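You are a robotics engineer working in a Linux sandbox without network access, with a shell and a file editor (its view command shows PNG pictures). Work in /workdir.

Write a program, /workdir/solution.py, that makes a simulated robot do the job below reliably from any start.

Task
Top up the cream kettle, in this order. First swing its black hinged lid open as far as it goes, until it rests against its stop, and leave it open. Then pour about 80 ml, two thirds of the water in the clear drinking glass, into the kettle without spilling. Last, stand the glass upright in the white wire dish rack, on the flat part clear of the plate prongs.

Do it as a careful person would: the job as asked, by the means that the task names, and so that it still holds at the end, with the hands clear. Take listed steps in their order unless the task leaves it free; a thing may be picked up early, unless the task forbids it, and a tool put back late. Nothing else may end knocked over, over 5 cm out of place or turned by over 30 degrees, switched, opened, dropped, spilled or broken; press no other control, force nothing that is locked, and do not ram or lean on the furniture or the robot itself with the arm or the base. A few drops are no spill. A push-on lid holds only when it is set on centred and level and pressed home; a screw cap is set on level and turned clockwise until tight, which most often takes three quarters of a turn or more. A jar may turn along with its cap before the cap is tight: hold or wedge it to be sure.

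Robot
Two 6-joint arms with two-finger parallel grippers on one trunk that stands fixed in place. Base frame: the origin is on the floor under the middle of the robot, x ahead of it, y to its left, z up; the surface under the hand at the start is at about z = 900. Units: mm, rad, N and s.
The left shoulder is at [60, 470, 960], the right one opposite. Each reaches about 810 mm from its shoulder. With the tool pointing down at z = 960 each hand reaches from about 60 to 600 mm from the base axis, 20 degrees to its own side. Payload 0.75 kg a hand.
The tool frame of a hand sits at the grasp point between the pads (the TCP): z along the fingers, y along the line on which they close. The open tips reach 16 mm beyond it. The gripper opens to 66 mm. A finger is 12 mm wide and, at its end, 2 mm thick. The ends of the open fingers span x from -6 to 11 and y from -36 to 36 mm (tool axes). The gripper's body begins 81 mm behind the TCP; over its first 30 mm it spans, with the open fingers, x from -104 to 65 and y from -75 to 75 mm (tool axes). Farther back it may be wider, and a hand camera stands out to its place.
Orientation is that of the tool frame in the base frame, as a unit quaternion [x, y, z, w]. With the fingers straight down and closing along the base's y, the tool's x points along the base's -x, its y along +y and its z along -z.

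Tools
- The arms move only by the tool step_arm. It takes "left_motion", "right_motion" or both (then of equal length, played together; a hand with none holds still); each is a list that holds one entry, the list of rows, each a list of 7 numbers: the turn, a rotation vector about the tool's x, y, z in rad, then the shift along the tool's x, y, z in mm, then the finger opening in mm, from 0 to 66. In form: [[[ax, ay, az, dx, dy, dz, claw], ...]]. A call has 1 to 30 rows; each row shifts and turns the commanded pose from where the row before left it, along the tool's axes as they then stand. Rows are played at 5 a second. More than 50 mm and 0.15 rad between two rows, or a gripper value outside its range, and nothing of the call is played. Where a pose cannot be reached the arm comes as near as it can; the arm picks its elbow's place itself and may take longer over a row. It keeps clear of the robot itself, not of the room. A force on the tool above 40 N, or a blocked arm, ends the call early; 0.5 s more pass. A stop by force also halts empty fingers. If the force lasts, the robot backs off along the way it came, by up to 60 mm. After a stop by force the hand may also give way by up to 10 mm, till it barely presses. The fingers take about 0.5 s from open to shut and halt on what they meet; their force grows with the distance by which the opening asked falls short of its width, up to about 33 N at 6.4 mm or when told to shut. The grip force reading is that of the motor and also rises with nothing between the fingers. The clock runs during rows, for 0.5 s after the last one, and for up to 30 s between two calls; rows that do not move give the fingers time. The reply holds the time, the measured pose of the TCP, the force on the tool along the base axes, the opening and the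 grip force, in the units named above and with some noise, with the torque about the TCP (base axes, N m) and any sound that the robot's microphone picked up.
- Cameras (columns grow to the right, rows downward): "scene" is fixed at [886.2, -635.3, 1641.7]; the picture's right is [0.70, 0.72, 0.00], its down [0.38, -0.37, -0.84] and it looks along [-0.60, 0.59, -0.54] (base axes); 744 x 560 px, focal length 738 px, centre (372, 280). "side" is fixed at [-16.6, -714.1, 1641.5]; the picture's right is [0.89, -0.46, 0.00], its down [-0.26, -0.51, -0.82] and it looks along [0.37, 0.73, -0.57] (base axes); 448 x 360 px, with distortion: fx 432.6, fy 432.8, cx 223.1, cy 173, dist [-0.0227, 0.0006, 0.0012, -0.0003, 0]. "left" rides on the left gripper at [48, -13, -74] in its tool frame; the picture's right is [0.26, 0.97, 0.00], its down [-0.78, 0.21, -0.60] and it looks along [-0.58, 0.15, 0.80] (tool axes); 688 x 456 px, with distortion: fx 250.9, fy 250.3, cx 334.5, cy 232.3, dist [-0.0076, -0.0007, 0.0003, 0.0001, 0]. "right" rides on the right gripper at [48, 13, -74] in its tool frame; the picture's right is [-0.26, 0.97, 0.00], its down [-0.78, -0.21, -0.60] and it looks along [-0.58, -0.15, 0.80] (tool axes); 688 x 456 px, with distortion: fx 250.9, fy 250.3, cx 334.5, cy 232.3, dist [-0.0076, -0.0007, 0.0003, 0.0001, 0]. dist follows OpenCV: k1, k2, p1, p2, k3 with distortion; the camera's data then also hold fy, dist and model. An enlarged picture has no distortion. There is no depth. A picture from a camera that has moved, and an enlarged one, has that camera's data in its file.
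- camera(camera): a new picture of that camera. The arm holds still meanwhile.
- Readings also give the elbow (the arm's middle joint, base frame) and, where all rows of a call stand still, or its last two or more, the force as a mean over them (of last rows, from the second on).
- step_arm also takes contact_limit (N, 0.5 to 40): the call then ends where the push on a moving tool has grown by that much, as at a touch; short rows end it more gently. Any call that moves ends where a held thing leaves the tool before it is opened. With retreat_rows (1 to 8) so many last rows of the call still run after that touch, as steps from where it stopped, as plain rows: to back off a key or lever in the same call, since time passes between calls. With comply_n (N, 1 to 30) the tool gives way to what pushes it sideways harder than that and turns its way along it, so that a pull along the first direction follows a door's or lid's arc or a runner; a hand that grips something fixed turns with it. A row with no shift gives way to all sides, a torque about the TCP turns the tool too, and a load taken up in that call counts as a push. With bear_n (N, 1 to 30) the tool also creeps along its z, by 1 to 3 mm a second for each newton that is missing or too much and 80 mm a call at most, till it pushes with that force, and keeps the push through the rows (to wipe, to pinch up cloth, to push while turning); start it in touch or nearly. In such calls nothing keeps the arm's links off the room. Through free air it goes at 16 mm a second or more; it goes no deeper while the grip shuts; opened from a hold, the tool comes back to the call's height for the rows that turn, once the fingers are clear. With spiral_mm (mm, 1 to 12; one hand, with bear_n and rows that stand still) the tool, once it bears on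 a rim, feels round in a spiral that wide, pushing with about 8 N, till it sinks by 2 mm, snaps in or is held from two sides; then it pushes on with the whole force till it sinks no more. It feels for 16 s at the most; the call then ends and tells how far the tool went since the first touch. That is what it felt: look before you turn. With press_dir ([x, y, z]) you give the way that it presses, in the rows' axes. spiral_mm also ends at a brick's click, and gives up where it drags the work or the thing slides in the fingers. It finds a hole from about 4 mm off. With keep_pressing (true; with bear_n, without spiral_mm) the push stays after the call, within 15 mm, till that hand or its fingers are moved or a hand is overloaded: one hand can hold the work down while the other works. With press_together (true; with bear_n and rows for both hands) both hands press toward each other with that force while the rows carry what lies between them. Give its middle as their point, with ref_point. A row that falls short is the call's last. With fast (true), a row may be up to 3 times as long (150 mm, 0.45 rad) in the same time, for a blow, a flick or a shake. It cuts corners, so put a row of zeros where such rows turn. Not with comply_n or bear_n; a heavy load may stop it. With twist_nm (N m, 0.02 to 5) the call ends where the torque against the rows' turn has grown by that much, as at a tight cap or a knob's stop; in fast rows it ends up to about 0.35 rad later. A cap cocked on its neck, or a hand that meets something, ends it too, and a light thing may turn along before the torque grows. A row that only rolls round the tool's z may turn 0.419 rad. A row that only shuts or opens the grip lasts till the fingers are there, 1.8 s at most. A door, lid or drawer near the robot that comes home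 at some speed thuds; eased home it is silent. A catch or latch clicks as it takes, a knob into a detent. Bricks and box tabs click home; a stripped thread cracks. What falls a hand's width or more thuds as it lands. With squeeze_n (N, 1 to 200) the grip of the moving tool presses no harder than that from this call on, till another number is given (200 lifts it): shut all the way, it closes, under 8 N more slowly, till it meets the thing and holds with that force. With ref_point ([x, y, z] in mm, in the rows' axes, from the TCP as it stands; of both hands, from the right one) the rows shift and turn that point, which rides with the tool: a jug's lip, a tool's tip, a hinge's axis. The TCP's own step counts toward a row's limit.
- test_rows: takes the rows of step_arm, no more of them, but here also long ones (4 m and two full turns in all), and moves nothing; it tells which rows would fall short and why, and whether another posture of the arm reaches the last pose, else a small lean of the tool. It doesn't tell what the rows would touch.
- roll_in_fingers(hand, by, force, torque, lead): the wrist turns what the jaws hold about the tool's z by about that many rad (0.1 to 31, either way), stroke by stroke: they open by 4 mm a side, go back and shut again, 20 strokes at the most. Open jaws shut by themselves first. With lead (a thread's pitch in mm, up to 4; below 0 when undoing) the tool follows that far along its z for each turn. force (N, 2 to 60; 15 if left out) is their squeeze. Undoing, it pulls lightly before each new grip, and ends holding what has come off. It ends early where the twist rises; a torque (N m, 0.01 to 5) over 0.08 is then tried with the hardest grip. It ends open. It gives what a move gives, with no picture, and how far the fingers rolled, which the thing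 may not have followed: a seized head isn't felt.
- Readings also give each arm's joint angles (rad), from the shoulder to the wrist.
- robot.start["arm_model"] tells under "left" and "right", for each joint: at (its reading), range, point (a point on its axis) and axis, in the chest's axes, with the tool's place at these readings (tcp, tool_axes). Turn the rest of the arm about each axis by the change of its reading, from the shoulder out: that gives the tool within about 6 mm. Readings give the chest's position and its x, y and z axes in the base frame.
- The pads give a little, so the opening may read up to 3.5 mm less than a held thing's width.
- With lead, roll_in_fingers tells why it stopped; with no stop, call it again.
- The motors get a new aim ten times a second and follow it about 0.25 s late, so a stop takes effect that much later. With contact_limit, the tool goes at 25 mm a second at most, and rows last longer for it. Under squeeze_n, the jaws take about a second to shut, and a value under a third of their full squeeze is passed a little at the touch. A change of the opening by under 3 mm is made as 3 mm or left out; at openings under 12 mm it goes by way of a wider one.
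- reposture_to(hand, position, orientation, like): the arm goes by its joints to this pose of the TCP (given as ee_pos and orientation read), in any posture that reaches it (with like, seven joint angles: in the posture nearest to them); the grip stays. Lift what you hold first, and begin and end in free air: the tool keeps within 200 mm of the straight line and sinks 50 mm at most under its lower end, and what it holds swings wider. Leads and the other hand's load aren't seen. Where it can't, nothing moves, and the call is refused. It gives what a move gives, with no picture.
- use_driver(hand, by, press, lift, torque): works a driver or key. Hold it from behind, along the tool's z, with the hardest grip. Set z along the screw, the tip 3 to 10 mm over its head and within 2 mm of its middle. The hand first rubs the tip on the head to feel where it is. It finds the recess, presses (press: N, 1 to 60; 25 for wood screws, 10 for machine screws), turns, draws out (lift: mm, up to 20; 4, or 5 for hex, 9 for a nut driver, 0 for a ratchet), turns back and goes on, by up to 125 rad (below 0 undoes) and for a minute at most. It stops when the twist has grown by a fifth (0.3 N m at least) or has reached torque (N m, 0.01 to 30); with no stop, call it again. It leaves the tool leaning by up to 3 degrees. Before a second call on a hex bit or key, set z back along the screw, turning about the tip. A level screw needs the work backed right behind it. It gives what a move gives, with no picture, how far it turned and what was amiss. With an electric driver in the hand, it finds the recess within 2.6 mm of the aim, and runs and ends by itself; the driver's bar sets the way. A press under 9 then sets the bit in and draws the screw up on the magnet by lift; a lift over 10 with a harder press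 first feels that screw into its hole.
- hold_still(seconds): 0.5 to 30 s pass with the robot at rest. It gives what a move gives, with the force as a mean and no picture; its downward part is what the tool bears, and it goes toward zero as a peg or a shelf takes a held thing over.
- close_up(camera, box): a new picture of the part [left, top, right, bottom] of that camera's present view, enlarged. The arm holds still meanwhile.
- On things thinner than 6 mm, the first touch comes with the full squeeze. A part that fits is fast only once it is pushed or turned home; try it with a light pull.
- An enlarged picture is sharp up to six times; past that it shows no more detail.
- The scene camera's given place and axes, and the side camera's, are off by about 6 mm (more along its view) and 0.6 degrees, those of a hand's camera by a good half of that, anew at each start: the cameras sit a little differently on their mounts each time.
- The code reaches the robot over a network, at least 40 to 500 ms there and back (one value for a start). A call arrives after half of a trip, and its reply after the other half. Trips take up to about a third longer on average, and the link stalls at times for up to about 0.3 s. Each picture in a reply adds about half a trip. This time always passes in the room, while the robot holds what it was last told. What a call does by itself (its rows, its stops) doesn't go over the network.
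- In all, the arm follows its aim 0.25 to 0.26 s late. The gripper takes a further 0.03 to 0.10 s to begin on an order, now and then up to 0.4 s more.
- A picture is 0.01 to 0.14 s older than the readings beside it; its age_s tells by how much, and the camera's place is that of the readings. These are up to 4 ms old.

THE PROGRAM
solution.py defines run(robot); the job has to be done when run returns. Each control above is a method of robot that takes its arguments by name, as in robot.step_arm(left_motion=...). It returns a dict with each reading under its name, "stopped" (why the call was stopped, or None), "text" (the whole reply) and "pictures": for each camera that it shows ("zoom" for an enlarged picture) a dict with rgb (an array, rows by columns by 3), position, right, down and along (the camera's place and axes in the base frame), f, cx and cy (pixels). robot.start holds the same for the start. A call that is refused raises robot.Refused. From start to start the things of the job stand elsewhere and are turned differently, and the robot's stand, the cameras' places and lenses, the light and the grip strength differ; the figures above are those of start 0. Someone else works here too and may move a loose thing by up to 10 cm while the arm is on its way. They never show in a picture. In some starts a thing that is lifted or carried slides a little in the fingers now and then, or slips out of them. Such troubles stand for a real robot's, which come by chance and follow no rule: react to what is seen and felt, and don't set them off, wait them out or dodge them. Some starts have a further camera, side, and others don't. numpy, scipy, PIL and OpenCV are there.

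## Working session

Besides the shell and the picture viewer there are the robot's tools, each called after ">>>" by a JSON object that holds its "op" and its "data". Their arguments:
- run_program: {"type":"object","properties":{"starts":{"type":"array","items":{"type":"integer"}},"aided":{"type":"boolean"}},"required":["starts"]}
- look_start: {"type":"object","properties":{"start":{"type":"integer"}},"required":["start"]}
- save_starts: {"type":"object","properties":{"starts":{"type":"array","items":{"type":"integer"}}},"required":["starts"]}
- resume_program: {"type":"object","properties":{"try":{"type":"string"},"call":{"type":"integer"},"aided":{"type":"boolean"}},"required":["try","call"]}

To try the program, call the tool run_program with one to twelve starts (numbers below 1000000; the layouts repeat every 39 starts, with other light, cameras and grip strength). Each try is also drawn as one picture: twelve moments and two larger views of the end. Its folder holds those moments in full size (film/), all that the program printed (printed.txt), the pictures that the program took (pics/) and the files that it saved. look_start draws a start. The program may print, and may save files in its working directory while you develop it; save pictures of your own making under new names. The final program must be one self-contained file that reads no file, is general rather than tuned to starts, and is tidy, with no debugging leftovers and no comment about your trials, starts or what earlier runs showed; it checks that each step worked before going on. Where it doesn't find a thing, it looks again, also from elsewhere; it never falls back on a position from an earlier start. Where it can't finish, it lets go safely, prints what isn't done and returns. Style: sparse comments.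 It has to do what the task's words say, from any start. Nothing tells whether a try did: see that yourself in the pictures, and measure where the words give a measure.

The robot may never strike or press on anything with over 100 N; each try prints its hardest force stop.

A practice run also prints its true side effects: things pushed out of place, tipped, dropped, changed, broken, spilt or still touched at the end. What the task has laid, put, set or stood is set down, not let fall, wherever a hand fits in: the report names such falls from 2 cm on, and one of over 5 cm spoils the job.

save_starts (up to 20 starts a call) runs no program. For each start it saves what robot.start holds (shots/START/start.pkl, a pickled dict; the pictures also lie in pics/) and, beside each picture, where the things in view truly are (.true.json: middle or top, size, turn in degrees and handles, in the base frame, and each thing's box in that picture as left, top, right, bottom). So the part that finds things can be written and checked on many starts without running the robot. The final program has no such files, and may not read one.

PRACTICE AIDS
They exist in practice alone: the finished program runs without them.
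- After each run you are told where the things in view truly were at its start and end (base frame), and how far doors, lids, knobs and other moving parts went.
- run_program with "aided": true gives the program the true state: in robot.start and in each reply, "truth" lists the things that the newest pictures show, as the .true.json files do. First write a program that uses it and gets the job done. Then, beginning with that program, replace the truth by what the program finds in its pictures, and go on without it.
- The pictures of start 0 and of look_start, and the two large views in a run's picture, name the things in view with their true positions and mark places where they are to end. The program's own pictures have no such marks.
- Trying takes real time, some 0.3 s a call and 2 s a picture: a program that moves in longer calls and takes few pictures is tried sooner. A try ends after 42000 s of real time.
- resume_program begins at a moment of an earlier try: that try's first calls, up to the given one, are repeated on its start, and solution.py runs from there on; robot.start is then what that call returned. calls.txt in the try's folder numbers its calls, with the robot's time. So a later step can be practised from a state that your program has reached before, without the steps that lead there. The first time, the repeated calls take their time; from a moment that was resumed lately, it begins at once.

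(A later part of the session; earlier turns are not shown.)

>>> {"op": "run_program", "data": {"starts": [1033,23,1025,1026,1039,1048,1040,1043,1051,1031,1024,1052], "aided": true}}

```text
start 1033: the program ran to its end; ended at 388 s after 222 calls; force stops 0; side effects: none; picture: runs/032_start1033/film.png
truly, at the start (base frame, mm): kettle lid middle [323.0, -141.0, 1099.0], turned to -0.0 degrees (shut 0.0, open 82.0); drinking glass middle [329.0, 87.0, 956.0], turned 78.0 degrees; kettle middle [331.0, -114.0, 998.0], turned 73.0 degrees; rack top [595.0, 210.0, 928.0], turned -90.0 degrees; sponge middle [450.0, 505.0, 916.0]; mug middle [565.0, -425.0, 947.0], turned -130.0 degrees; steel scourer middle [563.0, 506.0, 915.0]; dishwasher tablet middle [567.0, -532.0, 911.0], turned -86.0 degrees; dishwasher tablet middle [570.0, -570.0, 911.0], turned -83.0 degrees; tablet dish middle [570.0, -570.0, 917.0], turned -86.0 degrees; dishwasher tablet middle [573.0, -608.0, 911.0], turned -80.0 degrees; washing-up liquid middle [665.0, 505.0, 1012.0], turned -15.0 degrees; kettle switch middle [431.0, -120.0, 922.0], turned to -0.0 degrees (shut 0.0, open 14.0); top kitchen unit drawer middle [484.0, -353.0, 772.0], slid to 0.0 (shut 0.0, open 460.0); dishwasher program dial middle [255.0, 240.0, 777.0], turned to 0.0 degrees (shut 0.0, open 240.0)
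truly, at the end (base frame, mm): kettle lid middle [331.0, -89.0, 1156.0], turned to 81.9 degrees (shut 0.0, open 82.0); drinking glass middle [623.0, 309.0, 984.0], turned 88.0 degrees; kettle middle [326.0, -110.0, 998.0], turned 76.0 degrees; rack top [595.0, 210.0, 928.0], turned -90.0 degrees; sponge middle [450.0, 505.0, 916.0]; mug middle [565.0, -425.0, 947.0], turned -130.0 degrees; steel scourer middle [563.0, 506.0, 915.0]; dishwasher tablet middle [567.0, -532.0, 911.0], turned -86.0 degrees; dishwasher tablet middle [570.0, -570.0, 911.0], turned -83.0 degrees; tablet dish middle [570.0, -570.0, 917.0], turned -86.0 degrees; dishwasher tablet middle [573.0, -608.0, 911.0], turned -80.0 degrees; washing-up liquid middle [665.0, 505.0, 1012.0], turned -15.0 degrees; top kitchen unit drawer middle [484.0, -353.0, 772.0], slid to 0.0 (shut 0.0, open 460.0); dishwasher program dial middle [255.0, 240.0, 777.0], turned to 0.0 degrees (shut 0.0, open 240.0); kettle switch middle [426.0, -111.0, 922.0], turned to 0.0 degrees (shut 0.0, open 14.0)
truly, parts that move: kettle lid turns from 0 (shut) to 82 (open) degrees: -0 at the start, -0 to 82 on the way, 81.9 at the end; kettle switch turns from 0 (shut) to 14 (open) degrees: -0 at the start, -0 to -0 on the way, 0 at the end; top kitchen unit drawer slides from 0 (shut) to 460 (open) mm: 0 at the start, 0 to 0 on the way, 0 at the end; dishwasher program dial turns from 0 (shut) to 240 (open) degrees: 0 at the start, 0 to 0 on the way, 0 at the end; dishwasher power button slides from 0 (shut) to 2 (open) mm: -0 at the start, -0 to -0 on the way, -0 at the end; dishwasher start button slides from 0 (shut) to 2 (open) mm: -0 at the start, -0 to -0 on the way, -0 at the end
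Poured 77 of 122 ml.

start 23: the program ran to its end; ended at 727 s after 398 calls; force stops 0; side effects: none; picture: runs/032_start23/film.png
truly, at the start (base frame, mm): kettle lid middle [344.0, -122.0, 1099.0], turned to -0.0 degrees (shut 0.0, open 82.0); drinking glass middle [442.0, 344.0, 956.0], turned 59.0 degrees; kettle middle [334.0, -96.0, 998.0], turned 112.0 degrees; rack top [595.0, 260.0, 928.0], turned -90.0 degrees; sponge middle [450.0, 555.0, 916.0]; dishwasher tablet middle [567.0, -482.0, 911.0], turned -86.0 degrees; mug middle [565.0, -375.0, 947.0], turned -130.0 degrees; steel scourer middle [563.0, 556.0, 915.0]; dishwasher tablet middle [570.0, -520.0, 911.0], turned -83.0 degrees; tablet dish middle [570.0, -520.0, 917.0], turned -86.0 degrees; dishwasher tablet middle [573.0, -558.0, 911.0], turned -80.0 degrees; washing-up liquid middle [665.0, 555.0, 1012.0], turned -15.0 degrees; dishwasher program dial middle [255.0, 290.0, 777.0], turned to 0.0 degrees (shut 0.0, open 240.0)
truly, at the end (base frame, mm): kettle lid middle [332.0, -81.0, 1156.0], turned to 82.0 degrees (shut 0.0, open 82.0); drinking glass middle [621.0, 388.0, 984.0], turned -53.0 degrees; kettle middle [340.0, -102.0, 998.0], turned 109.0 degrees; rack top [595.0, 260.0, 928.0], turned -90.0 degrees; sponge middle [450.0, 555.0, 916.0]; dishwasher tablet middle [567.0, -482.0, 911.0], turned -86.0 degrees; mug middle [565.0, -375.0, 947.0], turned -130.0 degrees; steel scourer middle [563.0, 556.0, 915.0]; dishwasher tablet middle [570.0, -520.0, 911.0], turned -83.0 degrees; tablet dish middle [570.0, -520.0, 917.0], turned -86.0 degrees; dishwasher tablet middle [573.0, -558.0, 911.0], turned -80.0 degrees; washing-up liquid middle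 [665.0, 555.0, 1012.0], turned -15.0 degrees; dishwasher program dial middle [255.0, 290.0, 777.0], turned to 0.0 degrees (shut 0.0, open 240.0)
truly, parts that move: kettle lid turns from 0 (shut) to 82 (open) degrees: -0 at the start, -0 to 82 on the way, 82 at the end; dishwasher program dial turns from 0 (shut) to 240 (open) degrees: 0 at the start, 0 to 0 on the way, 0 at the end; kettle switch turns from 0 (shut) to 14 (open) degrees: -0 at the start, -0 to -0 on the way, 0 at the end; top kitchen unit drawer slides from 0 (shut) to 460 (open) mm: 0 at the start, 0 to 0 on the way, 0 at the end; dishwasher power button slides from 0 (shut) to 2 (open) mm: -0 at the start, -0 to -0 on the way, -0 at the end; soap pump slides from 0 (shut) to 13 (open) mm: -0 at the start, -0 to -0 on the way, -0 at the end
Setback: the left arm was stopped (stopped in row 2 (left hand): the held thing left the tool; the commanded pose is now the measured one)
Poured 81 of 119 ml.

start 1025: the program ran to its end; ended at 426 s after 232 calls; force stops 0; side effects: none; picture: runs/032_start1025/film.png
truly, at the start (base frame, mm): kettle lid middle [340.0, 67.0, 1099.0], turned to -0.0 degrees (shut 0.0, open 82.0); drinking glass middle [351.0, 310.0, 956.0], turned 172.0 degrees; kettle middle [354.0, 43.0, 998.0], turned -59.0 degrees; rack top [595.0, 310.0, 928.0], turned -90.0 degrees; sponge middle [450.0, 605.0, 916.0]; dishwasher tablet middle [567.0, -432.0, 911.0], turned -86.0 degrees; dishwasher tablet middle [570.0, -470.0, 911.0], turned -83.0 degrees; tablet dish middle [570.0, -470.0, 917.0], turned -86.0 degrees; dishwasher tablet middle [573.0, -508.0, 911.0], turned -80.0 degrees; mug middle [565.0, -325.0, 947.0], turned -130.0 degrees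; steel scourer middle [563.0, 606.0, 915.0]; dishwasher program dial middle [255.0, 340.0, 777.0], turned to 0.0 degrees (shut 0.0, open 240.0); washing-up liquid middle [665.0, 605.0, 1012.0], turned -15.0 degrees; carrot end middle [615.0, -665.0, 914.0], turned -80.0 degrees; carrot end middle [595.0, -700.0, 918.0], turned 50.0 degrees
truly, at the end (base frame, mm): kettle lid middle [365.0, 23.0, 1156.0], turned to 81.8 degrees (shut 0.0, open 82.0); drinking glass middle [625.0, 440.0, 984.0], turned -122.0 degrees; kettle middle [353.0, 42.0, 998.0], turned -60.0 degrees; rack top [595.0, 310.0, 928.0], turned -90.0 degrees; sponge middle [450.0, 605.0, 916.0]; dishwasher tablet middle [567.0, -432.0, 911.0], turned -86.0 degrees; dishwasher tablet middle [570.0, -470.0, 911.0], turned -83.0 degrees; tablet dish middle [570.0, -470.0, 917.0], turned -86.0 degrees; dishwasher tablet middle [573.0, -508.0, 911.0], turned -80.0 degrees; steel scourer middle [563.0, 606.0, 915.0]; mug middle [565.0, -325.0, 947.0], turned -130.0 degrees; dishwasher program dial middle [255.0, 340.0, 777.0], turned to 0.0 degrees (shut 0.0, open 240.0); washing-up liquid middle [665.0, 605.0, 1012.0], turned -15.0 degrees; carrot end middle [615.0, -665.0, 914.0], turned -80.0 degrees; carrot end middle [595.0, -700.0, 918.0], turned 50.0 degrees
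truly, parts that move: kettle lid turns from 0 (shut) to 82 (open) degrees: -0 at the start, -0 to 82 on the way, 81.8 at the end; dishwasher program dial turns from 0 (shut) to 240 (open) degrees: 0 at the start, 0 to 0 on the way, 0 at the end; kettle switch turns from 0 (shut) to 14 (open) degrees: -0 at the start, -0 to -0 on the way, 0 at the end; dishwasher start button slides from 0 (shut) to 2 (open) mm: -0 at the start, -0 to -0 on the way, -0 at the end; soap pump slides from 0 (shut) to 13 (open) mm: -0 at the start, -0 to -0 on the way, -0 at the end
Poured 77 of 119 ml.

start 1026: the program ran to its end; ended at 420 s after 219 calls; force stops 0; side effects: none; picture: runs/032_start1026/film.png
truly, at the start (base frame, mm): kettle lid middle [380.0, -24.0, 1099.0], turned to -0.0 degrees (shut 0.0, open 82.0); drinking glass middle [438.0, 134.0, 956.0], turned 41.0 degrees; kettle middle [387.0, -52.0, 998.0], turned -76.0 degrees; rack top [595.0, 310.0, 928.0], turned -90.0 degrees; sponge middle [450.0, 605.0, 916.0]; dishwasher tablet middle [567.0, -432.0, 911.0], turned -86.0 degrees; dishwasher tablet middle [570.0, -470.0, 911.0], turned -83.0 degrees; tablet dish middle [570.0, -470.0, 917.0], turned -86.0 degrees; dishwasher tablet middle [573.0, -508.0, 911.0], turned -80.0 degrees; mug middle [565.0, -325.0, 947.0], turned -130.0 degrees; steel scourer middle [563.0, 606.0, 915.0]; dishwasher program dial middle [255.0, 340.0, 777.0], turned to 0.0 degrees (shut 0.0, open 240.0); washing-up liquid middle [665.0, 605.0, 1012.0], turned -15.0 degrees; kettle switch middle [299.0, -98.0, 922.0], turned to -0.0 degrees (shut 0.0, open 14.0); carrot end middle [615.0, -665.0, 914.0], turned -80.0 degrees; carrot end middle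 [595.0, -700.0, 918.0], turned 50.0 degrees
truly, at the end (base frame, mm): kettle lid middle [393.0, -67.0, 1156.0], turned to 81.7 degrees (shut 0.0, open 82.0); drinking glass middle [621.0, 439.0, 984.0], turned 116.0 degrees; kettle middle [387.0, -47.0, 998.0], turned -76.0 degrees; rack top [595.0, 310.0, 928.0], turned -90.0 degrees; sponge middle [450.0, 605.0, 916.0]; dishwasher tablet middle [567.0, -432.0, 911.0], turned -86.0 degrees; dishwasher tablet middle [570.0, -470.0, 911.0], turned -83.0 degrees; tablet dish middle [570.0, -470.0, 917.0], turned -86.0 degrees; dishwasher tablet middle [573.0, -508.0, 911.0], turned -80.0 degrees; steel scourer middle [563.0, 606.0, 915.0]; mug middle [565.0, -325.0, 947.0], turned -130.0 degrees; dishwasher program dial middle [255.0, 340.0, 777.0], turned to 0.0 degrees (shut 0.0, open 240.0); washing-up liquid middle [665.0, 605.0, 1012.0], turned -15.0 degrees; kettle switch middle [300.0, -94.0, 922.0], turned to 0.0 degrees (shut 0.0, open 14.0); carrot end middle [615.0, -665.0, 914.0], turned -80.0 degrees
truly, parts that move: kettle lid turns from 0 (shut) to 82 (open) degrees: -0 at the start, -0 to 82 on the way, 81.7 at the end; dishwasher program dial turns from 0 (shut) to 240 (open) degrees: 0 at the start, 0 to 0 on the way, 0 at the end; kettle switch turns from 0 (shut) to 14 (open) degrees: -0 at the start, -0 to -0 on the way, 0 at the end; top kitchen unit drawer slides from 0 (shut) to 460 (open) mm: 0 at the start, 0 to 0 on the way, 0 at the end; soap pump slides from 0 (shut) to 13 (open) mm: -0 at the start, -0 to -0 on the way, -0 at the end
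Poured 80 of 121 ml.

start 1039: the program ran to its end; ended at 386 s after 226 calls; force stops 0; side effects: none; picture: runs/032_start1039/film.png
truly, at the start (base frame, mm): kettle lid middle [394.0, 29.0, 1099.0], turned to -0.0 degrees (shut 0.0, open 82.0); drinking glass middle [339.0, 262.0, 956.0], turned -115.0 degrees; kettle middle [408.0, 53.0, 998.0], turned 61.0 degrees; rack top [645.0, 360.0, 928.0], turned -90.0 degrees; sponge middle [500.0, 655.0, 916.0]; dishwasher power button middle [314.0, 450.0, 771.0], slid to -0.0 (shut 0.0, open 2.0); dishwasher program dial middle [305.0, 390.0, 777.0], turned to 0.0 degrees (shut 0.0, open 240.0); dishwasher tablet middle [623.0, -458.0, 911.0], turned -80.0 degrees; dishwasher tablet middle [620.0, -420.0, 911.0], turned -83.0 degrees; tablet dish middle [620.0, -420.0, 917.0], turned -86.0 degrees; dishwasher tablet middle [617.0, -382.0, 911.0], turned -86.0 degrees; steel scourer middle [613.0, 656.0, 915.0]; mug middle [615.0, -275.0, 947.0], turned -130.0 degrees
truly, at the end (base frame, mm): kettle lid middle [419.0, 72.0, 1156.0], turned to 81.8 degrees (shut 0.0, open 82.0); drinking glass middle [673.0, 489.0, 984.0], turned -47.0 degrees; kettle middle [409.0, 53.0, 998.0], turned 61.0 degrees; rack top [645.0, 360.0, 928.0], turned -90.0 degrees; sponge middle [500.0, 655.0, 916.0]; dishwasher power button middle [314.0, 450.0, 771.0], slid to -0.0 (shut 0.0, open 2.0); dishwasher tablet middle [623.0, -458.0, 911.0], turned -80.0 degrees; dishwasher tablet middle [620.0, -420.0, 911.0], turned -83.0 degrees; tablet dish middle [620.0, -420.0, 917.0], turned -86.0 degrees; dishwasher tablet middle [617.0, -382.0, 911.0], turned -86.0 degrees; steel scourer middle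 [613.0, 656.0, 915.0]; mug middle [615.0, -275.0, 947.0], turned -130.0 degrees
truly, parts that move: kettle lid turns from 0 (shut) to 82 (open) degrees: -0 at the start, -0 to 82 on the way, 81.8 at the end; dishwasher power button slides from 0 (shut) to 2 (open) mm: -0 at the start, -0 to -0 on the way, -0 at the end; dishwasher program dial turns from 0 (shut) to 240 (open) degrees: 0 at the start, 0 to 0 on the way, 0 at the end; kettle switch turns from 0 (shut) to 14 (open) degrees: -0 at the start, -0 to -0 on the way, 0 at the end; dishwasher start button slides from 0 (shut) to 2 (open) mm: -0 at the start, -0 to -0 on the way, -0 at the end; top kitchen unit drawer slides from 0 (shut) to 460 (open) mm: 0 at the start, 0 to 0 on the way, 0 at the end; soap pump slides from 0 (shut) to 13 (open) mm: -0 at the start, -0 to -0 on the way, -0 at the end
Poured 79 of 122 ml.

start 1048: the program ran to its end; ended at 403 s after 217 calls; force stops 0; side effects: none; picture: runs/032_start1048/film.png
truly, at the start (base frame, mm): kettle lid middle [365.0, -38.0, 1099.0], turned to -0.0 degrees (shut 0.0, open 82.0); drinking glass middle [310.0, 246.0, 956.0], turned 10.0 degrees; kettle middle [361.0, -10.0, 998.0], turned 99.0 degrees; rack top [595.0, 260.0, 928.0], turned -90.0 degrees; sponge middle [450.0, 555.0, 916.0]; dishwasher tablet middle [567.0, -482.0, 911.0], turned -86.0 degrees; mug middle [565.0, -375.0, 947.0], turned -130.0 degrees; steel scourer middle [563.0, 556.0, 915.0]; dishwasher tablet middle [570.0, -520.0, 911.0], turned -83.0 degrees; tablet dish middle [570.0, -520.0, 917.0], turned -86.0 degrees; dishwasher tablet middle [573.0, -558.0, 911.0], turned -80.0 degrees; dishwasher power button middle [264.0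, 350.0, 771.0], slid to -0.0 (shut 0.0, open 2.0); washing-up liquid middle [665.0, 555.0, 1012.0], turned -15.0 degrees; dishwasher program dial middle [255.0, 290.0, 777.0], turned to 0.0 degrees (shut 0.0, open 240.0)
truly, at the end (base frame, mm): kettle lid middle [357.0, 10.0, 1156.0], turned to 82.0 degrees (shut 0.0, open 82.0); drinking glass middle [621.0, 360.0, 984.0], turned 4.0 degrees; kettle middle [361.0, -12.0, 998.0], turned 98.0 degrees; rack top [595.0, 260.0, 928.0], turned -90.0 degrees; sponge middle [450.0, 555.0, 916.0]; steel scourer middle [563.0, 556.0, 915.0]; mug middle [565.0, -375.0, 947.0], turned -130.0 degrees; dishwasher tablet middle [567.0, -482.0, 911.0], turned -86.0 degrees; dishwasher tablet middle [570.0, -520.0, 911.0], turned -83.0 degrees; tablet dish middle [570.0, -520.0, 917.0], turned -86.0 degrees; dishwasher tablet middle [573.0, -558.0, 911.0], turned -80.0 degrees; dishwasher power button middle [264.0, 350.0, 771.0], slid to -0.0 (shut 0.0, open 2.0); washing-up liquid middle [665.0, 555.0, 1012.0], turned -15.0 degrees; dishwasher program dial middle [255.0, 290.0, 777.0], turned to 0.0 degrees (shut 0.0, open 240.0)
truly, parts that move: kettle lid turns from 0 (shut) to 82 (open) degrees: -0 at the start, -0 to 82 on the way, 82 at the end; dishwasher power button slides from 0 (shut) to 2 (open) mm: -0 at the start, -0 to -0 on the way, -0 at the end; dishwasher program dial turns from 0 (shut) to 240 (open) degrees: 0 at the start, 0 to 0 on the way, 0 at the end; kettle switch turns from 0 (shut) to 14 (open) degrees: -0 at the start, -0 to -0 on the way, 0 at the end; top kitchen unit drawer slides from 0 (shut) to 460 (open) mm: 0 at the start, 0 to 0 on the way, 0 at the end; soap pump slides from 0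 (shut) to 13 (open) mm: -0 at the start, -0 to -0 on the way, -0 at the end
Poured 77 of 120 ml.

start 1040: the program ran to its end; ended at 424 s after 224 calls; force stops 0; side effects: none; picture: runs/032_start1040/film.png
truly, at the start (base frame, mm): kettle lid middle [327.0, 13.0, 1099.0], turned to -0.0 degrees (shut 0.0, open 82.0); drinking glass middle [410.0, 380.0, 956.0], turned -163.0 degrees; kettle middle [340.0, -12.0, 998.0], turned -62.0 degrees; rack top [595.0, 360.0, 928.0], turned -90.0 degrees; sponge middle [450.0, 655.0, 916.0]; dishwasher tablet middle [573.0, -458.0, 911.0], turned -80.0 degrees; dishwasher tablet middle [570.0, -420.0, 911.0], turned -83.0 degrees; tablet dish middle [570.0, -420.0, 917.0], turned -86.0 degrees; dishwasher tablet middle [567.0, -382.0, 911.0], turned -86.0 degrees; dishwasher program dial middle [255.0, 390.0, 777.0], turned to 0.0 degrees (shut 0.0, open 240.0); steel scourer middle [563.0, 656.0, 915.0]; mug middle [565.0, -275.0, 947.0], turned -130.0 degrees; carrot end middle [595.0, -650.0, 918.0], turned 50.0 degrees; carrot end middle [615.0, -615.0, 914.0], turned -80.0 degrees; side plate middle [615.0, -640.0, 910.0], turned -90.0 degrees; washing-up liquid middle [665.0, 655.0, 1012.0], turned -15.0 degrees
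truly, at the end (base frame, mm): kettle lid middle [349.0, -30.0, 1156.0], turned to 82.0 degrees (shut 0.0, open 82.0); drinking glass middle [623.0, 461.0, 984.0], turned -120.0 degrees; kettle middle [339.0, -11.0, 998.0], turned -62.0 degrees; rack top [595.0, 360.0, 928.0], turned -90.0 degrees; sponge middle [450.0, 655.0, 916.0]; dishwasher tablet middle [573.0, -458.0, 911.0], turned -80.0 degrees; dishwasher tablet middle [570.0, -420.0, 911.0], turned -83.0 degrees; tablet dish middle [570.0, -420.0, 917.0], turned -86.0 degrees; dishwasher tablet middle [567.0, -382.0, 911.0], turned -86.0 degrees; dishwasher program dial middle [255.0, 390.0, 777.0], turned to 0.0 degrees (shut 0.0, open 240.0); steel scourer middle [563.0, 656.0, 915.0]; mug middle [565.0, -275.0, 947.0], turned -130.0 degrees; carrot end middle [595.0, -650.0, 918.0], turned 50.0 degrees; carrot end middle [615.0, -615.0, 914.0], turned -80.0 degrees; side plate middle [615.0, -640.0, 910.0], turned -90.0 degrees; washing-up liquid middle [665.0, 655.0, 1012.0], turned -15.0 degrees
truly, parts that move: kettle lid turns from 0 (shut) to 82 (open) degrees: -0 at the start, -0 to 82 on the way, 82 at the end; dishwasher program dial turns from 0 (shut) to 240 (open) degrees: 0 at the start, 0 to 0 on the way, 0 at the end; kettle switch turns from 0 (shut) to 14 (open) degrees: -0 at the start, -0 to -0 on the way, 0 at the end; top kitchen unit drawer slides from 0 (shut) to 460 (open) mm: 0 at the start, 0 to 0 on the way, 0 at the end; soap pump slides from 0 (shut) to 13 (open) mm: -0 at the start, -0 to -0 on the way, -0 at the end
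Poured 81 of 120 ml.

start 1043: the program ran to its end; ended at 467 s after 223 calls; force stops 0; side effects: none; picture: runs/032_start1043/film.png
truly, at the start (base frame, mm): kettle lid middle [315.0, -46.0, 1099.0], turned to -0.0 degrees (shut 0.0, open 82.0); drinking glass middle [312.0, 133.0, 956.0], turned -95.0 degrees; kettle middle [323.0, -73.0, 998.0], turned -73.0 degrees; rack top [595.0, 210.0, 928.0], turned -90.0 degrees; sponge middle [450.0, 505.0, 916.0]; mug middle [565.0, -425.0, 947.0], turned -130.0 degrees; steel scourer middle [563.0, 506.0, 915.0]; dishwasher tablet middle [567.0, -532.0, 911.0], turned -86.0 degrees; dishwasher tablet middle [570.0, -570.0, 911.0], turned -83.0 degrees; tablet dish middle [570.0, -570.0, 917.0], turned -86.0 degrees; dishwasher tablet middle [573.0, -608.0, 911.0], turned -80.0 degrees; washing-up liquid middle [665.0, 505.0, 1012.0], turned -15.0 degrees; kettle switch middle [237.0, -124.0, 922.0], turned to -0.0 degrees (shut 0.0, open 14.0); top kitchen unit drawer middle [484.0, -353.0, 772.0], slid to 0.0 (shut 0.0, open 460.0); dishwasher program dial middle [255.0, 240.0, 777.0], turned to 0.0 degrees (shut 0.0, open 240.0)
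truly, at the end (base frame, mm): kettle lid middle [330.0, -93.0, 1156.0], turned to 82.0 degrees (shut 0.0, open 82.0); drinking glass middle [619.0, 308.0, 984.0], turned -91.0 degrees; kettle middle [323.0, -72.0, 998.0], turned -73.0 degrees; rack top [595.0, 210.0, 928.0], turned -90.0 degrees; sponge middle [450.0, 505.0, 916.0]; steel scourer middle [563.0, 506.0, 915.0]; mug middle [565.0, -425.0, 947.0], turned -130.0 degrees; dishwasher tablet middle [567.0, -532.0, 911.0], turned -86.0 degrees; dishwasher tablet middle [570.0, -570.0, 911.0], turned -83.0 degrees; tablet dish middle [570.0, -570.0, 917.0], turned -86.0 degrees; dishwasher tablet middle [573.0, -608.0, 911.0], turned -80.0 degrees; washing-up liquid middle [665.0, 505.0, 1012.0], turned -15.0 degrees; kettle switch middle [237.0, -123.0, 922.0], turned to 0.0 degrees (shut 0.0, open 14.0); dishwasher program dial middle [255.0, 240.0, 777.0], turned to 0.0 degrees (shut 0.0, open 240.0)
truly, parts that move: kettle lid turns from 0 (shut) to 82 (open) degrees: -0 at the start, -0 to 82 on the way, 82 at the end; kettle switch turns from 0 (shut) to 14 (open) degrees: -0 at the start, -0 to -0 on the way, 0 at the end; top kitchen unit drawer slides from 0 (shut) to 460 (open) mm: 0 at the start, 0 to 0 on the way, 0 at the end; dishwasher program dial turns from 0 (shut) to 240 (open) degrees: 0 at the start, 0 to 0 on the way, 0 at the end; dishwasher power button slides from 0 (shut) to 2 (open) mm: -0 at the start, -0 to -0 on the way, -0 at the end; dishwasher start button slides from 0 (shut) to 2 (open) mm: -0 at the start, -0 to -0 on the way, -0 at the end; soap pump slides from 0 (shut) to 13 (open) mm: -0 at the start, -0 to -0 on the way, -0 at the end
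Poured 84 of 120 ml.

start 1051: the program ran to its end; ended at 394 s after 224 calls; force stops 0; side effects: none; picture: runs/032_start1051/film.png
truly, at the start (base frame, mm): kettle lid middle [366.0, -75.0, 1099.0], turned to -0.0 degrees (shut 0.0, open 82.0); drinking glass middle [354.0, 339.0, 956.0], turned 3.0 degrees; kettle middle [363.0, -103.0, 998.0], turned -96.0 degrees; rack top [595.0, 310.0, 928.0], turned -90.0 degrees; sponge middle [450.0, 605.0, 916.0]; dishwasher tablet middle [567.0, -432.0, 911.0], turned -86.0 degrees; dishwasher tablet middle [570.0, -470.0, 911.0], turned -83.0 degrees; tablet dish middle [570.0, -470.0, 917.0], turned -86.0 degrees; dishwasher tablet middle [573.0, -508.0, 911.0], turned -80.0 degrees; mug middle [565.0, -325.0, 947.0], turned -130.0 degrees; steel scourer middle [563.0, 606.0, 915.0]; dishwasher program dial middle [255.0, 340.0, 777.0], turned to 0.0 degrees (shut 0.0, open 240.0); washing-up liquid middle [665.0, 605.0, 1012.0], turned -15.0 degrees; kettle switch middle [264.0, -117.0, 922.0], turned to -0.0 degrees (shut 0.0, open 14.0); carrot end middle [615.0, -665.0, 914.0], turned -80.0 degrees; carrot end middle [595.0, -700.0, 918.0], turned 50.0 degrees
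truly, at the end (base frame, mm): kettle lid middle [361.0, -123.0, 1156.0], turned to 82.0 degrees (shut 0.0, open 82.0); drinking glass middle [622.0, 439.0, 984.0], turned -147.0 degrees; kettle middle [363.0, -101.0, 998.0], turned -95.0 degrees; rack top [595.0, 310.0, 928.0], turned -90.0 degrees; sponge middle [450.0, 605.0, 916.0]; dishwasher tablet middle [567.0, -432.0, 911.0], turned -86.0 degrees; dishwasher tablet middle [570.0, -470.0, 911.0], turned -83.0 degrees; tablet dish middle [570.0, -470.0, 917.0], turned -86.0 degrees; dishwasher tablet middle [573.0, -508.0, 911.0], turned -80.0 degrees; steel scourer middle [563.0, 606.0, 915.0]; mug middle [565.0, -325.0, 947.0], turned -130.0 degrees; dishwasher program dial middle [255.0, 340.0, 777.0], turned to 0.0 degrees (shut 0.0, open 240.0); washing-up liquid middle [665.0, 605.0, 1012.0], turned -15.0 degrees; kettle switch middle [264.0, -117.0, 922.0], turned to 0.0 degrees (shut 0.0, open 14.0); carrot end middle [615.0, -665.0, 914.0], turned -80.0 degrees; carrot end middle [595.0, -700.0, 918.0], turned 50.0 degrees
truly, parts that move: kettle lid turns from 0 (shut) to 82 (open) degrees: -0 at the start, -0 to 82 on the way, 82 at the end; dishwasher program dial turns from 0 (shut) to 240 (open) degrees: 0 at the start, 0 to 0 on the way, 0 at the end; kettle switch turns from 0 (shut) to 14 (open) degrees: -0 at the start, -0 to -0 on the way, 0 at the end; dishwasher start button slides from 0 (shut) to 2 (open) mm: -0 at the start, -0 to -0 on the way, -0 at the end; top kitchen unit drawer slides from 0 (shut) to 460 (open) mm: 0 at the start, 0 to 0 on the way, 0 at the end; soap pump slides from 0 (shut) to 13 (open) mm: -0 at the start, -0 to -0 on the way, -0 at the end
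Poured 80 of 120 ml.

start 1031: the program ran to its end; ended at 424 s after 227 calls; force stops 0; side effects: none; picture: runs/032_start1031/film.png
truly, at the start (base frame, mm): kettle lid middle [425.0, -27.0, 1099.0], turned to -0.0 degrees (shut 0.0, open 82.0); drinking glass middle [418.0, 168.0, 956.0], turned -1.0 degrees; kettle middle [428.0, -55.0, 998.0], turned -83.0 degrees; rack top [695.0, 310.0, 928.0], turned -90.0 degrees; sponge middle [550.0, 605.0, 916.0]; dishwasher power button middle [364.0, 400.0, 771.0], slid to -0.0 (shut 0.0, open 2.0); dishwasher program dial middle [355.0, 340.0, 777.0], turned to 0.0 degrees (shut 0.0, open 240.0); dishwasher tablet middle [667.0, -432.0, 911.0], turned -86.0 degrees; dishwasher tablet middle [670.0, -470.0, 911.0], turned -83.0 degrees; tablet dish middle [670.0, -470.0, 917.0], turned -86.0 degrees; kettle switch middle [335.0, -91.0, 922.0], turned to -0.0 degrees (shut 0.0, open 14.0); dishwasher tablet middle [673.0, -508.0, 911.0], turned -80.0 degrees
truly, at the end (base frame, mm): kettle lid middle [428.0, -78.0, 1156.0], turned to 82.0 degrees (shut 0.0, open 82.0); drinking glass middle [686.0, 439.0, 984.0], turned 37.0 degrees; kettle middle [424.0, -56.0, 998.0], turned -83.0 degrees; rack top [695.0, 310.0, 928.0], turned -90.0 degrees; sponge middle [550.0, 605.0, 916.0]; dishwasher tablet middle [667.0, -432.0, 911.0], turned -86.0 degrees; dishwasher tablet middle [670.0, -470.0, 911.0], turned -83.0 degrees; tablet dish middle [670.0, -470.0, 917.0], turned -86.0 degrees
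truly, parts that move: kettle lid turns from 0 (shut) to 82 (open) degrees: -0 at the start, -0 to 82 on the way, 82 at the end; dishwasher power button slides from 0 (shut) to 2 (open) mm: -0 at the start, -0 to -0 on the way, -0 at the end; dishwasher program dial turns from 0 (shut) to 240 (open) degrees: 0 at the start, 0 to 0 on the way, 0 at the end; kettle switch turns from 0 (shut) to 14 (open) degrees: -0 at the start, -0 to -0 on the way, 0 at the end; dishwasher start button slides from 0 (shut) to 2 (open) mm: -0 at the start, -0 to -0 on the way, -0 at the end; top kitchen unit drawer slides from 0 (shut) to 460 (open) mm: 0 at the start, 0 to 0 on the way, 0 at the end; soap pump slides from 0 (shut) to 13 (open) mm: -0 at the start, -0 to -0 on the way, -0 at the end
Poured 83 of 120 ml.

start 1024: the program ran to its end; ended at 488 s after 266 calls; force stops 0; side effects: none; picture: runs/032_start1024/film.png
truly, at the start (base frame, mm): kettle lid middle [362.0, -89.0, 1099.0], turned to -0.0 degrees (shut 0.0, open 82.0); drinking glass middle [467.0, 189.0, 956.0], turned -91.0 degrees; kettle middle [366.0, -61.0, 998.0], turned 82.0 degrees; rack top [595.0, 310.0, 928.0], turned -90.0 degrees; sponge middle [450.0, 605.0, 916.0]; dishwasher tablet middle [567.0, -432.0, 911.0], turned -86.0 degrees; dishwasher tablet middle [570.0, -470.0, 911.0], turned -83.0 degrees; tablet dish middle [570.0, -470.0, 917.0], turned -86.0 degrees; dishwasher tablet middle [573.0, -508.0, 911.0], turned -80.0 degrees; mug middle [565.0, -325.0, 947.0], turned -130.0 degrees; steel scourer middle [563.0, 606.0, 915.0]; dishwasher program dial middle [255.0, 340.0, 777.0], turned to 0.0 degrees (shut 0.0, open 240.0); washing-up liquid middle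 [665.0, 605.0, 1012.0], turned -15.0 degrees; carrot end middle [615.0, -665.0, 914.0], turned -80.0 degrees; carrot end middle [595.0, -700.0, 918.0], turned 50.0 degrees; teaspoon middle [665.0, -510.0, 907.0], turned -82.0 degrees
truly, at the end (base frame, mm): kettle lid middle [368.0, -39.0, 1156.0], turned to 81.7 degrees (shut 0.0, open 82.0); drinking glass middle [623.0, 438.0, 984.0], turned -32.0 degrees; kettle middle [365.0, -60.0, 998.0], turned 81.0 degrees; rack top [595.0, 310.0, 928.0], turned -90.0 degrees; sponge middle [450.0, 605.0, 916.0]; dishwasher tablet middle [567.0, -432.0, 911.0], turned -86.0 degrees; dishwasher tablet middle [570.0, -470.0, 911.0], turned -83.0 degrees; tablet dish middle [570.0, -470.0, 917.0], turned -86.0 degrees; dishwasher tablet middle [573.0, -508.0, 911.0], turned -80.0 degrees; steel scourer middle [563.0, 606.0, 915.0]; mug middle [565.0, -325.0, 947.0], turned -130.0 degrees; dishwasher program dial middle [255.0, 340.0, 777.0], turned to 0.0 degrees (shut 0.0, open 240.0); washing-up liquid middle [665.0, 605.0, 1012.0], turned -15.0 degrees; carrot end middle [615.0, -665.0, 914.0], turned -80.0 degrees; carrot end middle [595.0, -700.0, 918.0], turned 50.0 degrees
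truly, parts that move: kettle lid turns from 0 (shut) to 82 (open) degrees: -0 at the start, -0 to 82 on the way, 81.7 at the end; dishwasher program dial turns from 0 (shut) to 240 (open) degrees: 0 at the start, 0 to 0 on the way, 0 at the end; kettle switch turns from 0 (shut) to 14 (open) degrees: -0 at the start, -0 to -0 on the way, 0 at the end; top kitchen unit drawer slides from 0 (shut) to 460 (open) mm: 0 at the start, 0 to 0 on the way, 0 at the end; dishwasher power button slides from 0 (shut) to 2 (open) mm: -0 at the start, -0 to -0 on the way, -0 at the end; soap pump slides from 0 (shut) to 13 (open) mm: -0 at the start, -0 to -0 on the way, -0 at the end
Poured 78 of 120 ml.

start 1052: the program ran to its end; ended at 473 s after 278 calls; force stops 0; side effects: none; picture: runs/032_start1052/film.png
truly, at the start (base frame, mm): kettle lid middle [462.0, -118.0, 1099.0], turned to -0.0 degrees (shut 0.0, open 82.0); drinking glass middle [388.0, 262.0, 956.0], turned -158.0 degrees; kettle middle [461.0, -146.0, 998.0], turned -90.0 degrees; rack top [645.0, 260.0, 928.0], turned -90.0 degrees; sponge middle [500.0, 555.0, 916.0]; kettle switch middle [365.0, -171.0, 922.0], turned to -0.0 degrees (shut 0.0, open 14.0); dishwasher tablet middle [617.0, -482.0, 911.0], turned -86.0 degrees; mug middle [615.0, -375.0, 947.0], turned -130.0 degrees; steel scourer middle [613.0, 556.0, 915.0]; dishwasher tablet middle [620.0, -520.0, 911.0], turned -83.0 degrees; tablet dish middle [620.0, -520.0, 917.0], turned -86.0 degrees; dishwasher tablet middle [623.0, -558.0, 911.0], turned -80.0 degrees; dishwasher program dial middle [305.0, 290.0, 777.0], turned to 0.0 degrees (shut 0.0, open 240.0)
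truly, at the end (base frame, mm): kettle lid middle [461.0, -168.0, 1156.0], turned to 82.0 degrees (shut 0.0, open 82.0); drinking glass middle [648.0, 359.0, 984.0], turned -149.0 degrees; kettle middle [460.0, -146.0, 998.0], turned -90.0 degrees; rack top [645.0, 260.0, 928.0], turned -90.0 degrees; sponge middle [500.0, 555.0, 916.0]; kettle switch middle [364.0, -171.0, 922.0], turned to 0.0 degrees (shut 0.0, open 14.0); steel scourer middle [613.0, 556.0, 915.0]; dishwasher tablet middle [617.0, -482.0, 911.0], turned -86.0 degrees; mug middle [615.0, -375.0, 947.0], turned -130.0 degrees; dishwasher tablet middle [620.0, -520.0, 911.0], turned -83.0 degrees; tablet dish middle [620.0, -520.0, 917.0], turned -86.0 degrees; dishwasher tablet middle [623.0, -558.0, 911.0], turned -80.0 degrees; dishwasher program dial middle [305.0, 290.0, 777.0], turned to 0.0 degrees (shut 0.0, open 240.0)
truly, parts that move: kettle lid turns from 0 (shut) to 82 (open) degrees: -0 at the start, -0 to 82 on the way, 82 at the end; kettle switch turns from 0 (shut) to 14 (open) degrees: -0 at the start, -0 to -0 on the way, 0 at the end; dishwasher program dial turns from 0 (shut) to 240 (open) degrees: 0 at the start, 0 to 0 on the way, 0 at the end; dishwasher start button slides from 0 (shut) to 2 (open) mm: -0 at the start, -0 to -0 on the way, -0 at the end; top kitchen unit drawer slides from 0 (shut) to 460 (open) mm: 0 at the start, 0 to 0 on the way, 0 at the end; dishwasher power button slides from 0 (shut) to 2 (open) mm: -0 at the start, -0 to -0 on the way, -0 at the end; soap pump slides from 0 (shut) to 13 (open) mm: -0 at the start, -0 to -0 on the way, -0 at the end
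Poured 77 of 121 ml.
```

```bash
cd /workdir; grep -v "  see\|located\|bare_spots" runs/032_start23/log.txt | cut -c1-190 | head -90
```

```text
[  2    2] resync left -> None cpu 0
[ 10   30] resync right -> None cpu 0
[ 15   38] read_lid -> None cpu 0 K [-2. -5.] 0 lid -0.00 0 G [-3.7 -4.5] [442.0, 344.0, 956.0] 0
[ 15   38] study_kettle -> True cpu 5 K [-2. -5.] 0 lid -0.00 0 G [-3.7 -4.5] [442.0, 344.0, 956.0] 0
[ 15   38] find rack kettle glass -> None cpu 14 K [-2. -5.] 0 lid -0.00 0 G [-3.7 -4.5] [442.0, 344.0, 956.0] 0
[ 15   38] plan_opening -> (np.float64(17.0), 'left', np.float64(0.3)) cpu 0
[ 30   69] press_on right 36 -> True cpu 0 F 0.10 17.60 K [-3. -4.] 0 lid -0.00 0 G [-4.5 -4.1] [442.0, 344.0, 956.0] 0
[ 31   70] bear right -> (array([ -0.,  -0., -13.]), array([ 347. , -184.7, 1111.2])) cpu 0
[ 32   71] bear right -> (array([ -0.,  -0., -16.]), array([ 346.2, -184.4, 1111. ])) cpu 0
[ 33   72] bear right -> (array([ -0.,  -0., -19.]), array([ 344.9, -183.9, 1109.1])) cpu 0
[ 34   73] bear right -> (array([ -0.,  -0., -22.]), array([ 344.9, -184. , 1109. ])) cpu 0
[ 38   80]   settle left 3 [-0.   0.1 -0.1 -0.1  0.2  0.2] [ 0.1  0.1  0.  -0.5  0.2  0.4] [1.3 1.1 1.  0.9 1.3 0.8]
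[ 43   88] grip left -> 22.80 cpu 0 F 23.20 18.00 K [-3. -3.] 0 lid -0.00 0 G [-4.3 -4.2] [442.0, 344.0, 956.0] 0
[ 44   89] bear left -> (array([-0.5,  1.3,  6.9]), array([ 332.1, -145.8, 1138.1])) cpu 0
[ 45   90] bear left -> (array([-0.7,  1.7,  9.3]), array([ 332.1, -145.8, 1138.2])) cpu 0
[ 46   91] bear left -> (array([-0.9,  2.2, 11.8]), array([ 332.2, -145.8, 1138.8])) cpu 0
[ 47   92] bear left -> (array([-1.1,  2.6, 14.2]), array([ 332.3, -145.9, 1139.1])) cpu 0
[ 48   93] bear left -> (array([-1.3,  3.1, 16.7]), array([ 332.4, -146.1, 1139.3])) cpu 0
[ 49   94] bear left -> (array([-1.5,  3.5, 19.1]), array([ 332.5, -146.6, 1140.2])) cpu 0
[ 50   96] REPLY stopped in row 2 (left hand): the held thing left the tool; the commanded pose is now the measured one
[ 50   96] bear TROUBLE the left arm was stopped (stopped in row 2 (left hand): the held thing left the tool; the commanded pose is now the measured one)
[ 50   96] pull_knob TROUBLE the left arm was stopped (stopped in row 2 (left hand): the held thing left the tool; the commanded pose is now the measured one)
[ 51   97] resync left -> None cpu 0
[ 53  100] grip left -> 38.00 cpu 0 F 0.10 17.80 K [-3. -2.] 0 lid -0.00 0 G [-4.3 -4.2] [442.0, 344.0, 956.0] 0
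[ 55  103] resync right -> None cpu 0
[ 61  117] swing_lid TROUBLE the left arm was stopped (stopped in row 2 (left hand): the held thing left the tool; the commanded pose is now the measured one)
[ 65  125] grip right -> 65.70 cpu 0 F 0.10 0.00 K [-3. -2.] 0 lid -0.00 0 G [-4.3 -4.2] [442.0, 344.0, 956.0] 0
[ 66  127] grip left -> 66.10 cpu 0 K [-3. -2.] 0 lid -0.00 0 G [-4.3 -4.2] [442.0, 344.0, 956.0] 0
[ 69  133] read_lid -> None cpu 0 K [-3. -4.] 0 lid -0.00 0 G [-4.9 -4. ] [442.0, 344.0, 956.0] 0
[ 69  133] review_lid -> None cpu 1 K [-3. -4.] 0 lid -0.00 0 G [-4.9 -4. ] [442.0, 344.0, 956.0] 0
[ 72  141] regroup -> None cpu 2 K [-3. -4.] 0 lid -0.00 0 G [-4.9 -4. ] [442.0, 344.0, 956.0] 0
[ 72  141] plan_opening -> (np.float64(19.0), 'left', np.float64(0.3)) cpu 0
[ 88  167] press_on right 36 -> True cpu 0 F 0.00 18.10 K [-3. -4.] 0 lid -0.00 0 G [-4.9 -4. ] [442.0, 344.0, 956.0] 0
[ 89  168] bear right -> (array([ -0.,  -0., -13.]), array([ 346.3, -187. , 1109.4])) cpu 0
[ 90  169] bear right -> (array([ -0.,  -0., -16.]), array([ 346.3, -187.1, 1109.3])) cpu 0
[ 91  170] bear right -> (array([ -0.,  -0., -19.]), array([ 346.3, -187.1, 1109.2])) cpu 0
[ 92  171] bear right -> (array([ -0.,  -0., -22.]), array([ 346.3, -187.2, 1109.2])) cpu 0
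[ 98  182] grip left -> 22.80 cpu 0 F 23.40 17.90 K [-4. -2.] 0 lid 0.00 0 G [-4.9 -4. ] [442.0, 344.0, 956.0] 0
[ 99  183] bear left -> (array([-0.5,  1.3,  6.9]), array([ 332.7, -148. , 1138.2])) cpu 0
[100  184] bear left -> (array([-0.7,  1.7,  9.3]), array([ 332.7, -148. , 1138.4])) cpu 0
[101  185] bear left -> (array([-0.9,  2.2, 11.8]), array([ 333.6, -148. , 1142.3])) cpu 0
[102  186] bear left -> (array([-1.1,  2.6, 14.2]), array([ 333.7, -147.9, 1143. ])) cpu 0
[103  187] bear left -> (array([-1.2,  3.1, 16.7]), array([ 334.9, -146.3, 1154.9])) cpu 0
[111  202] pull_knob left -> None cpu 0 F 22.90 17.80 K [-7. -1.] 3 lid 82.00 82 G [-4.9 -4. ] [442.0, 344.0, 956.0] 0
[113  205] grip left -> 38.00 cpu 0 F 0.00 18.00 K [-7. -1.] 3 lid 82.00 82 G [-4.9 -4. ] [442.0, 344.0, 956.0] 0
[120  222] swing_lid -> None cpu 2 F 0.10 18.00 K [-7. -1.] 3 lid 82.00 82 G [-4.9 -4. ] [442.0, 344.0, 956.0] 0
[124  232] grip right -> 66.10 cpu 0 F 0.10 0.10 K [-7. -1.] 3 lid 82.00 82 G [-4.9 -4. ] [442.0, 344.0, 956.0] 0
[125  234] grip left -> 66.10 cpu 0 K [-7. -1.] 3 lid 82.00 82 G [-4.9 -4. ] [442.0, 344.0, 956.0] 0
[128  240] read_lid -> None cpu 0 K [-3. -4.] 0 lid 82.00 80 G [-4.9 -3.9] [442.0, 344.0, 956.0] 0
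[128  240] review_lid -> None cpu 1 K [-3. -4.] 0 lid 82.00 80 G [-4.9 -3.9] [442.0, 344.0, 956.0] 0
[136  247] water_level -> [74.5, 0.84] cpu 0
[136  247] water_level -> [73.5, 0.87] cpu 0
[136  247] water -> 119.28 cpu 2 K [-4. -3.] 0 lid 82.00 80 G [-4.7 -3.2] [442.0, 344.0, 956.0] 0
[136  247] grip_options left -> [] cpu 1
[136  247] grip_options right -> [21, 19, 13, 8, 7, 8] cpu 1
[136  247] plan_spot -> (np.float64(26.275803312389613), array([290.,  80., 900.])) cpu 6
[158  286] grip left -> 54.00 cpu 0 F 23.40 0.10 K [-4. -3.] 0 lid 82.00 80 G [-4.8 -3.4] [442.0, 344.0, 956.0] 0
[162  289] check_hold left -> 14.86 cpu 5 F 22.90 0.00 K [-4. -4.] 0 lid 82.00 80 H [-4.1 -0.6  0.2] tilt 8 7.30 [-0.7 -7.6] [  2.    0.9 -14.7]
[168  303] press_on left 65 -> True cpu 0 F 23.30 0.10 K [-4. -4.] 0 lid 82.00 80 H [-3.5 -0.5  0.5] tilt 7 8.20 [-0.7 -7.6] [  2.    0.9 -14.7]
[170  306] grip left -> 65.70 cpu 0 K [-4. -4.] 0 lid 82.00 80 G [-9.5 -6.5] [447.0, 349.0, 956.0] 0
[170  306] drop_hold left -> None cpu 0 K [-4. -4.] 0 lid 82.00 80 G [-9.5 -6.5] [447.0, 349.0, 956.0] 0
[170  306] lift left -> False cpu 5 K [-4. -4.] 0 lid 82.00 80 G [-9.5 -6.5] [447.0, 349.0, 956.0] 0
[193  340] grip left -> 54.00 cpu 0 F 23.20 0.10 K [-6. -5.] 0 lid 82.00 80 G [-6.7 -5. ] [447.0, 349.0, 956.0] 0
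[197  343] check_hold left -> 1.73 cpu 5 F 23.00 0.00 K [-6. -5.] 0 lid 82.00 80 H [-7.4 -5.9 -0.7] tilt 1 1.40 [0.9 0.1] [-1.3  0.2 -1.1]
[197  343] lift left -> True cpu 5 F 23.00 0.00 K [-6. -5.] 0 lid 82.00 80 H [-7.4 -5.9 -0.7] tilt 1 1.40 [0.9 0.1] [-1.3  0.2 -1.1]
[199  343] take left -> None cpu 18 F 23.00 0.00 K [-6. -5.] 0 lid 82.00 80 H [-8.6 -6.1 -3. ] tilt 1 1.50 [0.9 0.1] [-1.3  0.2 -1.1]
[199  343] plan_spot -> (np.float64(26.620094009291755), array([290., 100., 900.])) cpu 5
[205  360] check_hold left -> 2.25 cpu 4 F 22.60 0.10 K [-6. -5.] 0 lid 82.00 80 H [-7.1 -5.4 -1.2] tilt 0 0.50 [-0.2  0.2] [-1.1  0.4 -1.9]
[211  382] check_hold left -> 2.09 cpu 5 F 23.20 0.00 K [-5. -4.] 0 lid 82.00 80 H [-6.1 -5.1 -0.6] tilt 7 6.60 [ 0.1 -6.6] [-1.3  0.4 -1.6]
[216  391] check_hold left -> 2.78 cpu 5 F 23.60 0.10 K [-5. -5.] 0 lid 82.00 80 H [-5.5 -5.1 -1.4] tilt 0 0.20 [ 0.1 -6.5] [-1.1  0.2 -2.6]
[222  404] press_on left 55 -> True cpu 0 F 22.60 0.00 K [-5. -5.] 0 lid 82.00 80 H [-5.6 -4.6 -2.5] tilt 0 0.40 [ 0.1 -6.5] [-1.1  0.2 -2.6]
[224  407] grip left -> 66.10 cpu 0 K [-5. -5.] 0 lid 82.00 80 G [-5.6 -5.6] [295.0, 105.0, 956.0] 0
[224  407] drop_hold left -> None cpu 0 K [-5. -5.] 0 lid 82.00 80 G [-5.6 -5.6] [295.0, 105.0, 956.0] 0
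[225  411] set_down left -> None cpu 21 K [-5. -5.] 0 lid 82.00 80 G [-5.6 -5.6] [295.0, 105.0, 956.0] 0
[250  451] grip right -> 54.00 cpu 0 F 0.00 23.10 K [-5. -4.] 0 lid 82.00 80 G [-6.4 -4.5] [295.0, 104.0, 956.0] 0
[254  454] check_hold right -> 31.43 cpu 7 F 0.00 22.50 K [-5. -4.] 0 lid 82.00 80 H [-6.  -3.3  2.7] tilt 14 12.00 [ -0.3 -11.8] [  1.8   0.2 -31.4]
[256  464] press_on right 65 -> True cpu 0 F 0.10 22.50 K [-5. -4.] 0 lid 82.00 80 H [-6.1 -3.7  2.9] tilt 14 12.60 [ -0.3 -11.8] [  1.8   0.2 -31.4]
[258  467] grip right -> 66.10 cpu 0 K [-5. -4.] 0 lid 82.00 80 G [-20.1 -11.7] [307.0, 113.0, 956.0] 0
[258  467] drop_hold right -> None cpu 0 K [-5. -4.] 0 lid 82.00 80 G [-20.1 -11.7] [307.0, 113.0, 956.0] 0
[258  467] lift right -> False cpu 7 K [-5. -4.] 0 lid 82.00 80 G [-20.1 -11.7] [307.0, 113.0, 956.0] 0
[278  491] grip right -> 54.30 cpu 0 F 0.00 23.50 K [-7. -6.] 0 lid 82.00 80 G [-10.1  -6.6] [307.0, 113.0, 956.0] 0
[282  494] check_hold right -> 2.93 cpu 6 F 0.00 23.10 K [-7. -6.] 0 lid 82.00 80 H [-7.1 -5.1 -1. ] tilt 0 0.50 [-0.1  0.3] [ 2.1  0.  -2. ]
[282  494] lift right -> True cpu 6 F 0.00 23.10 K [-7. -6.] 0 lid 82.00 80 H [-7.1 -5.1 -1. ] tilt 0 0.50 [-0.1  0.3] [ 2.1  0.  -2. ]
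[284  494] take right -> None cpu 20 F 0.00 23.10 K [-7. -6.] 0 lid 82.00 80 H [-7.1 -6.1 -5. ] tilt 0 0.50 [-0.1  0.3] [ 2.1  0.  -2. ]
[284  494] fetch -> right cpu 67 F 0.00 23.10 K [-7. -6.] 0 lid 82.00 80 H [-7.1 -6.1 -5. ] tilt 0 0.50 [-0.1  0.3] [ 2.1  0.  -2. ]
[284  494] plan_pour right -> [(7, 60, 8)] cpu 0
[291  511] check_hold right -> 2.99 cpu 6 F 0.10 22.90 K [-7. -6.] 0 lid 82.00 80 H [-6.1 -6.2 -0.1] tilt 1 1.00 [-0.3  0.3] [ 2.3 -0.6 -1.8]
[296  529] check_hold right -> 2.99 cpu 6 F 0.10 21.60 K [-7. -5.] 0 lid 82.00 80 H [-6.5 -5.  -0.9] tilt 2 0.70 [0.7 0.1] [3.  0.1 0.4]
[301  541] check_hold right -> 2.50 cpu 5 F 0.10 20.80 K [-7. -5.] 0 lid 82.00 80 H [-7.2 -4.6  1.5] tilt 42 41.70 [ 2.  -0.4] [2.4 0.1 0.7]
[305  558] pour right -> None cpu 20 F 0.00 21.00 K [-7. -5.] 0 lid 82.00 80 H [-5.3 -5.4  1.6] tilt 1 0.10 [ 2.  -0.3] [2.4 0.1 0.7]
```

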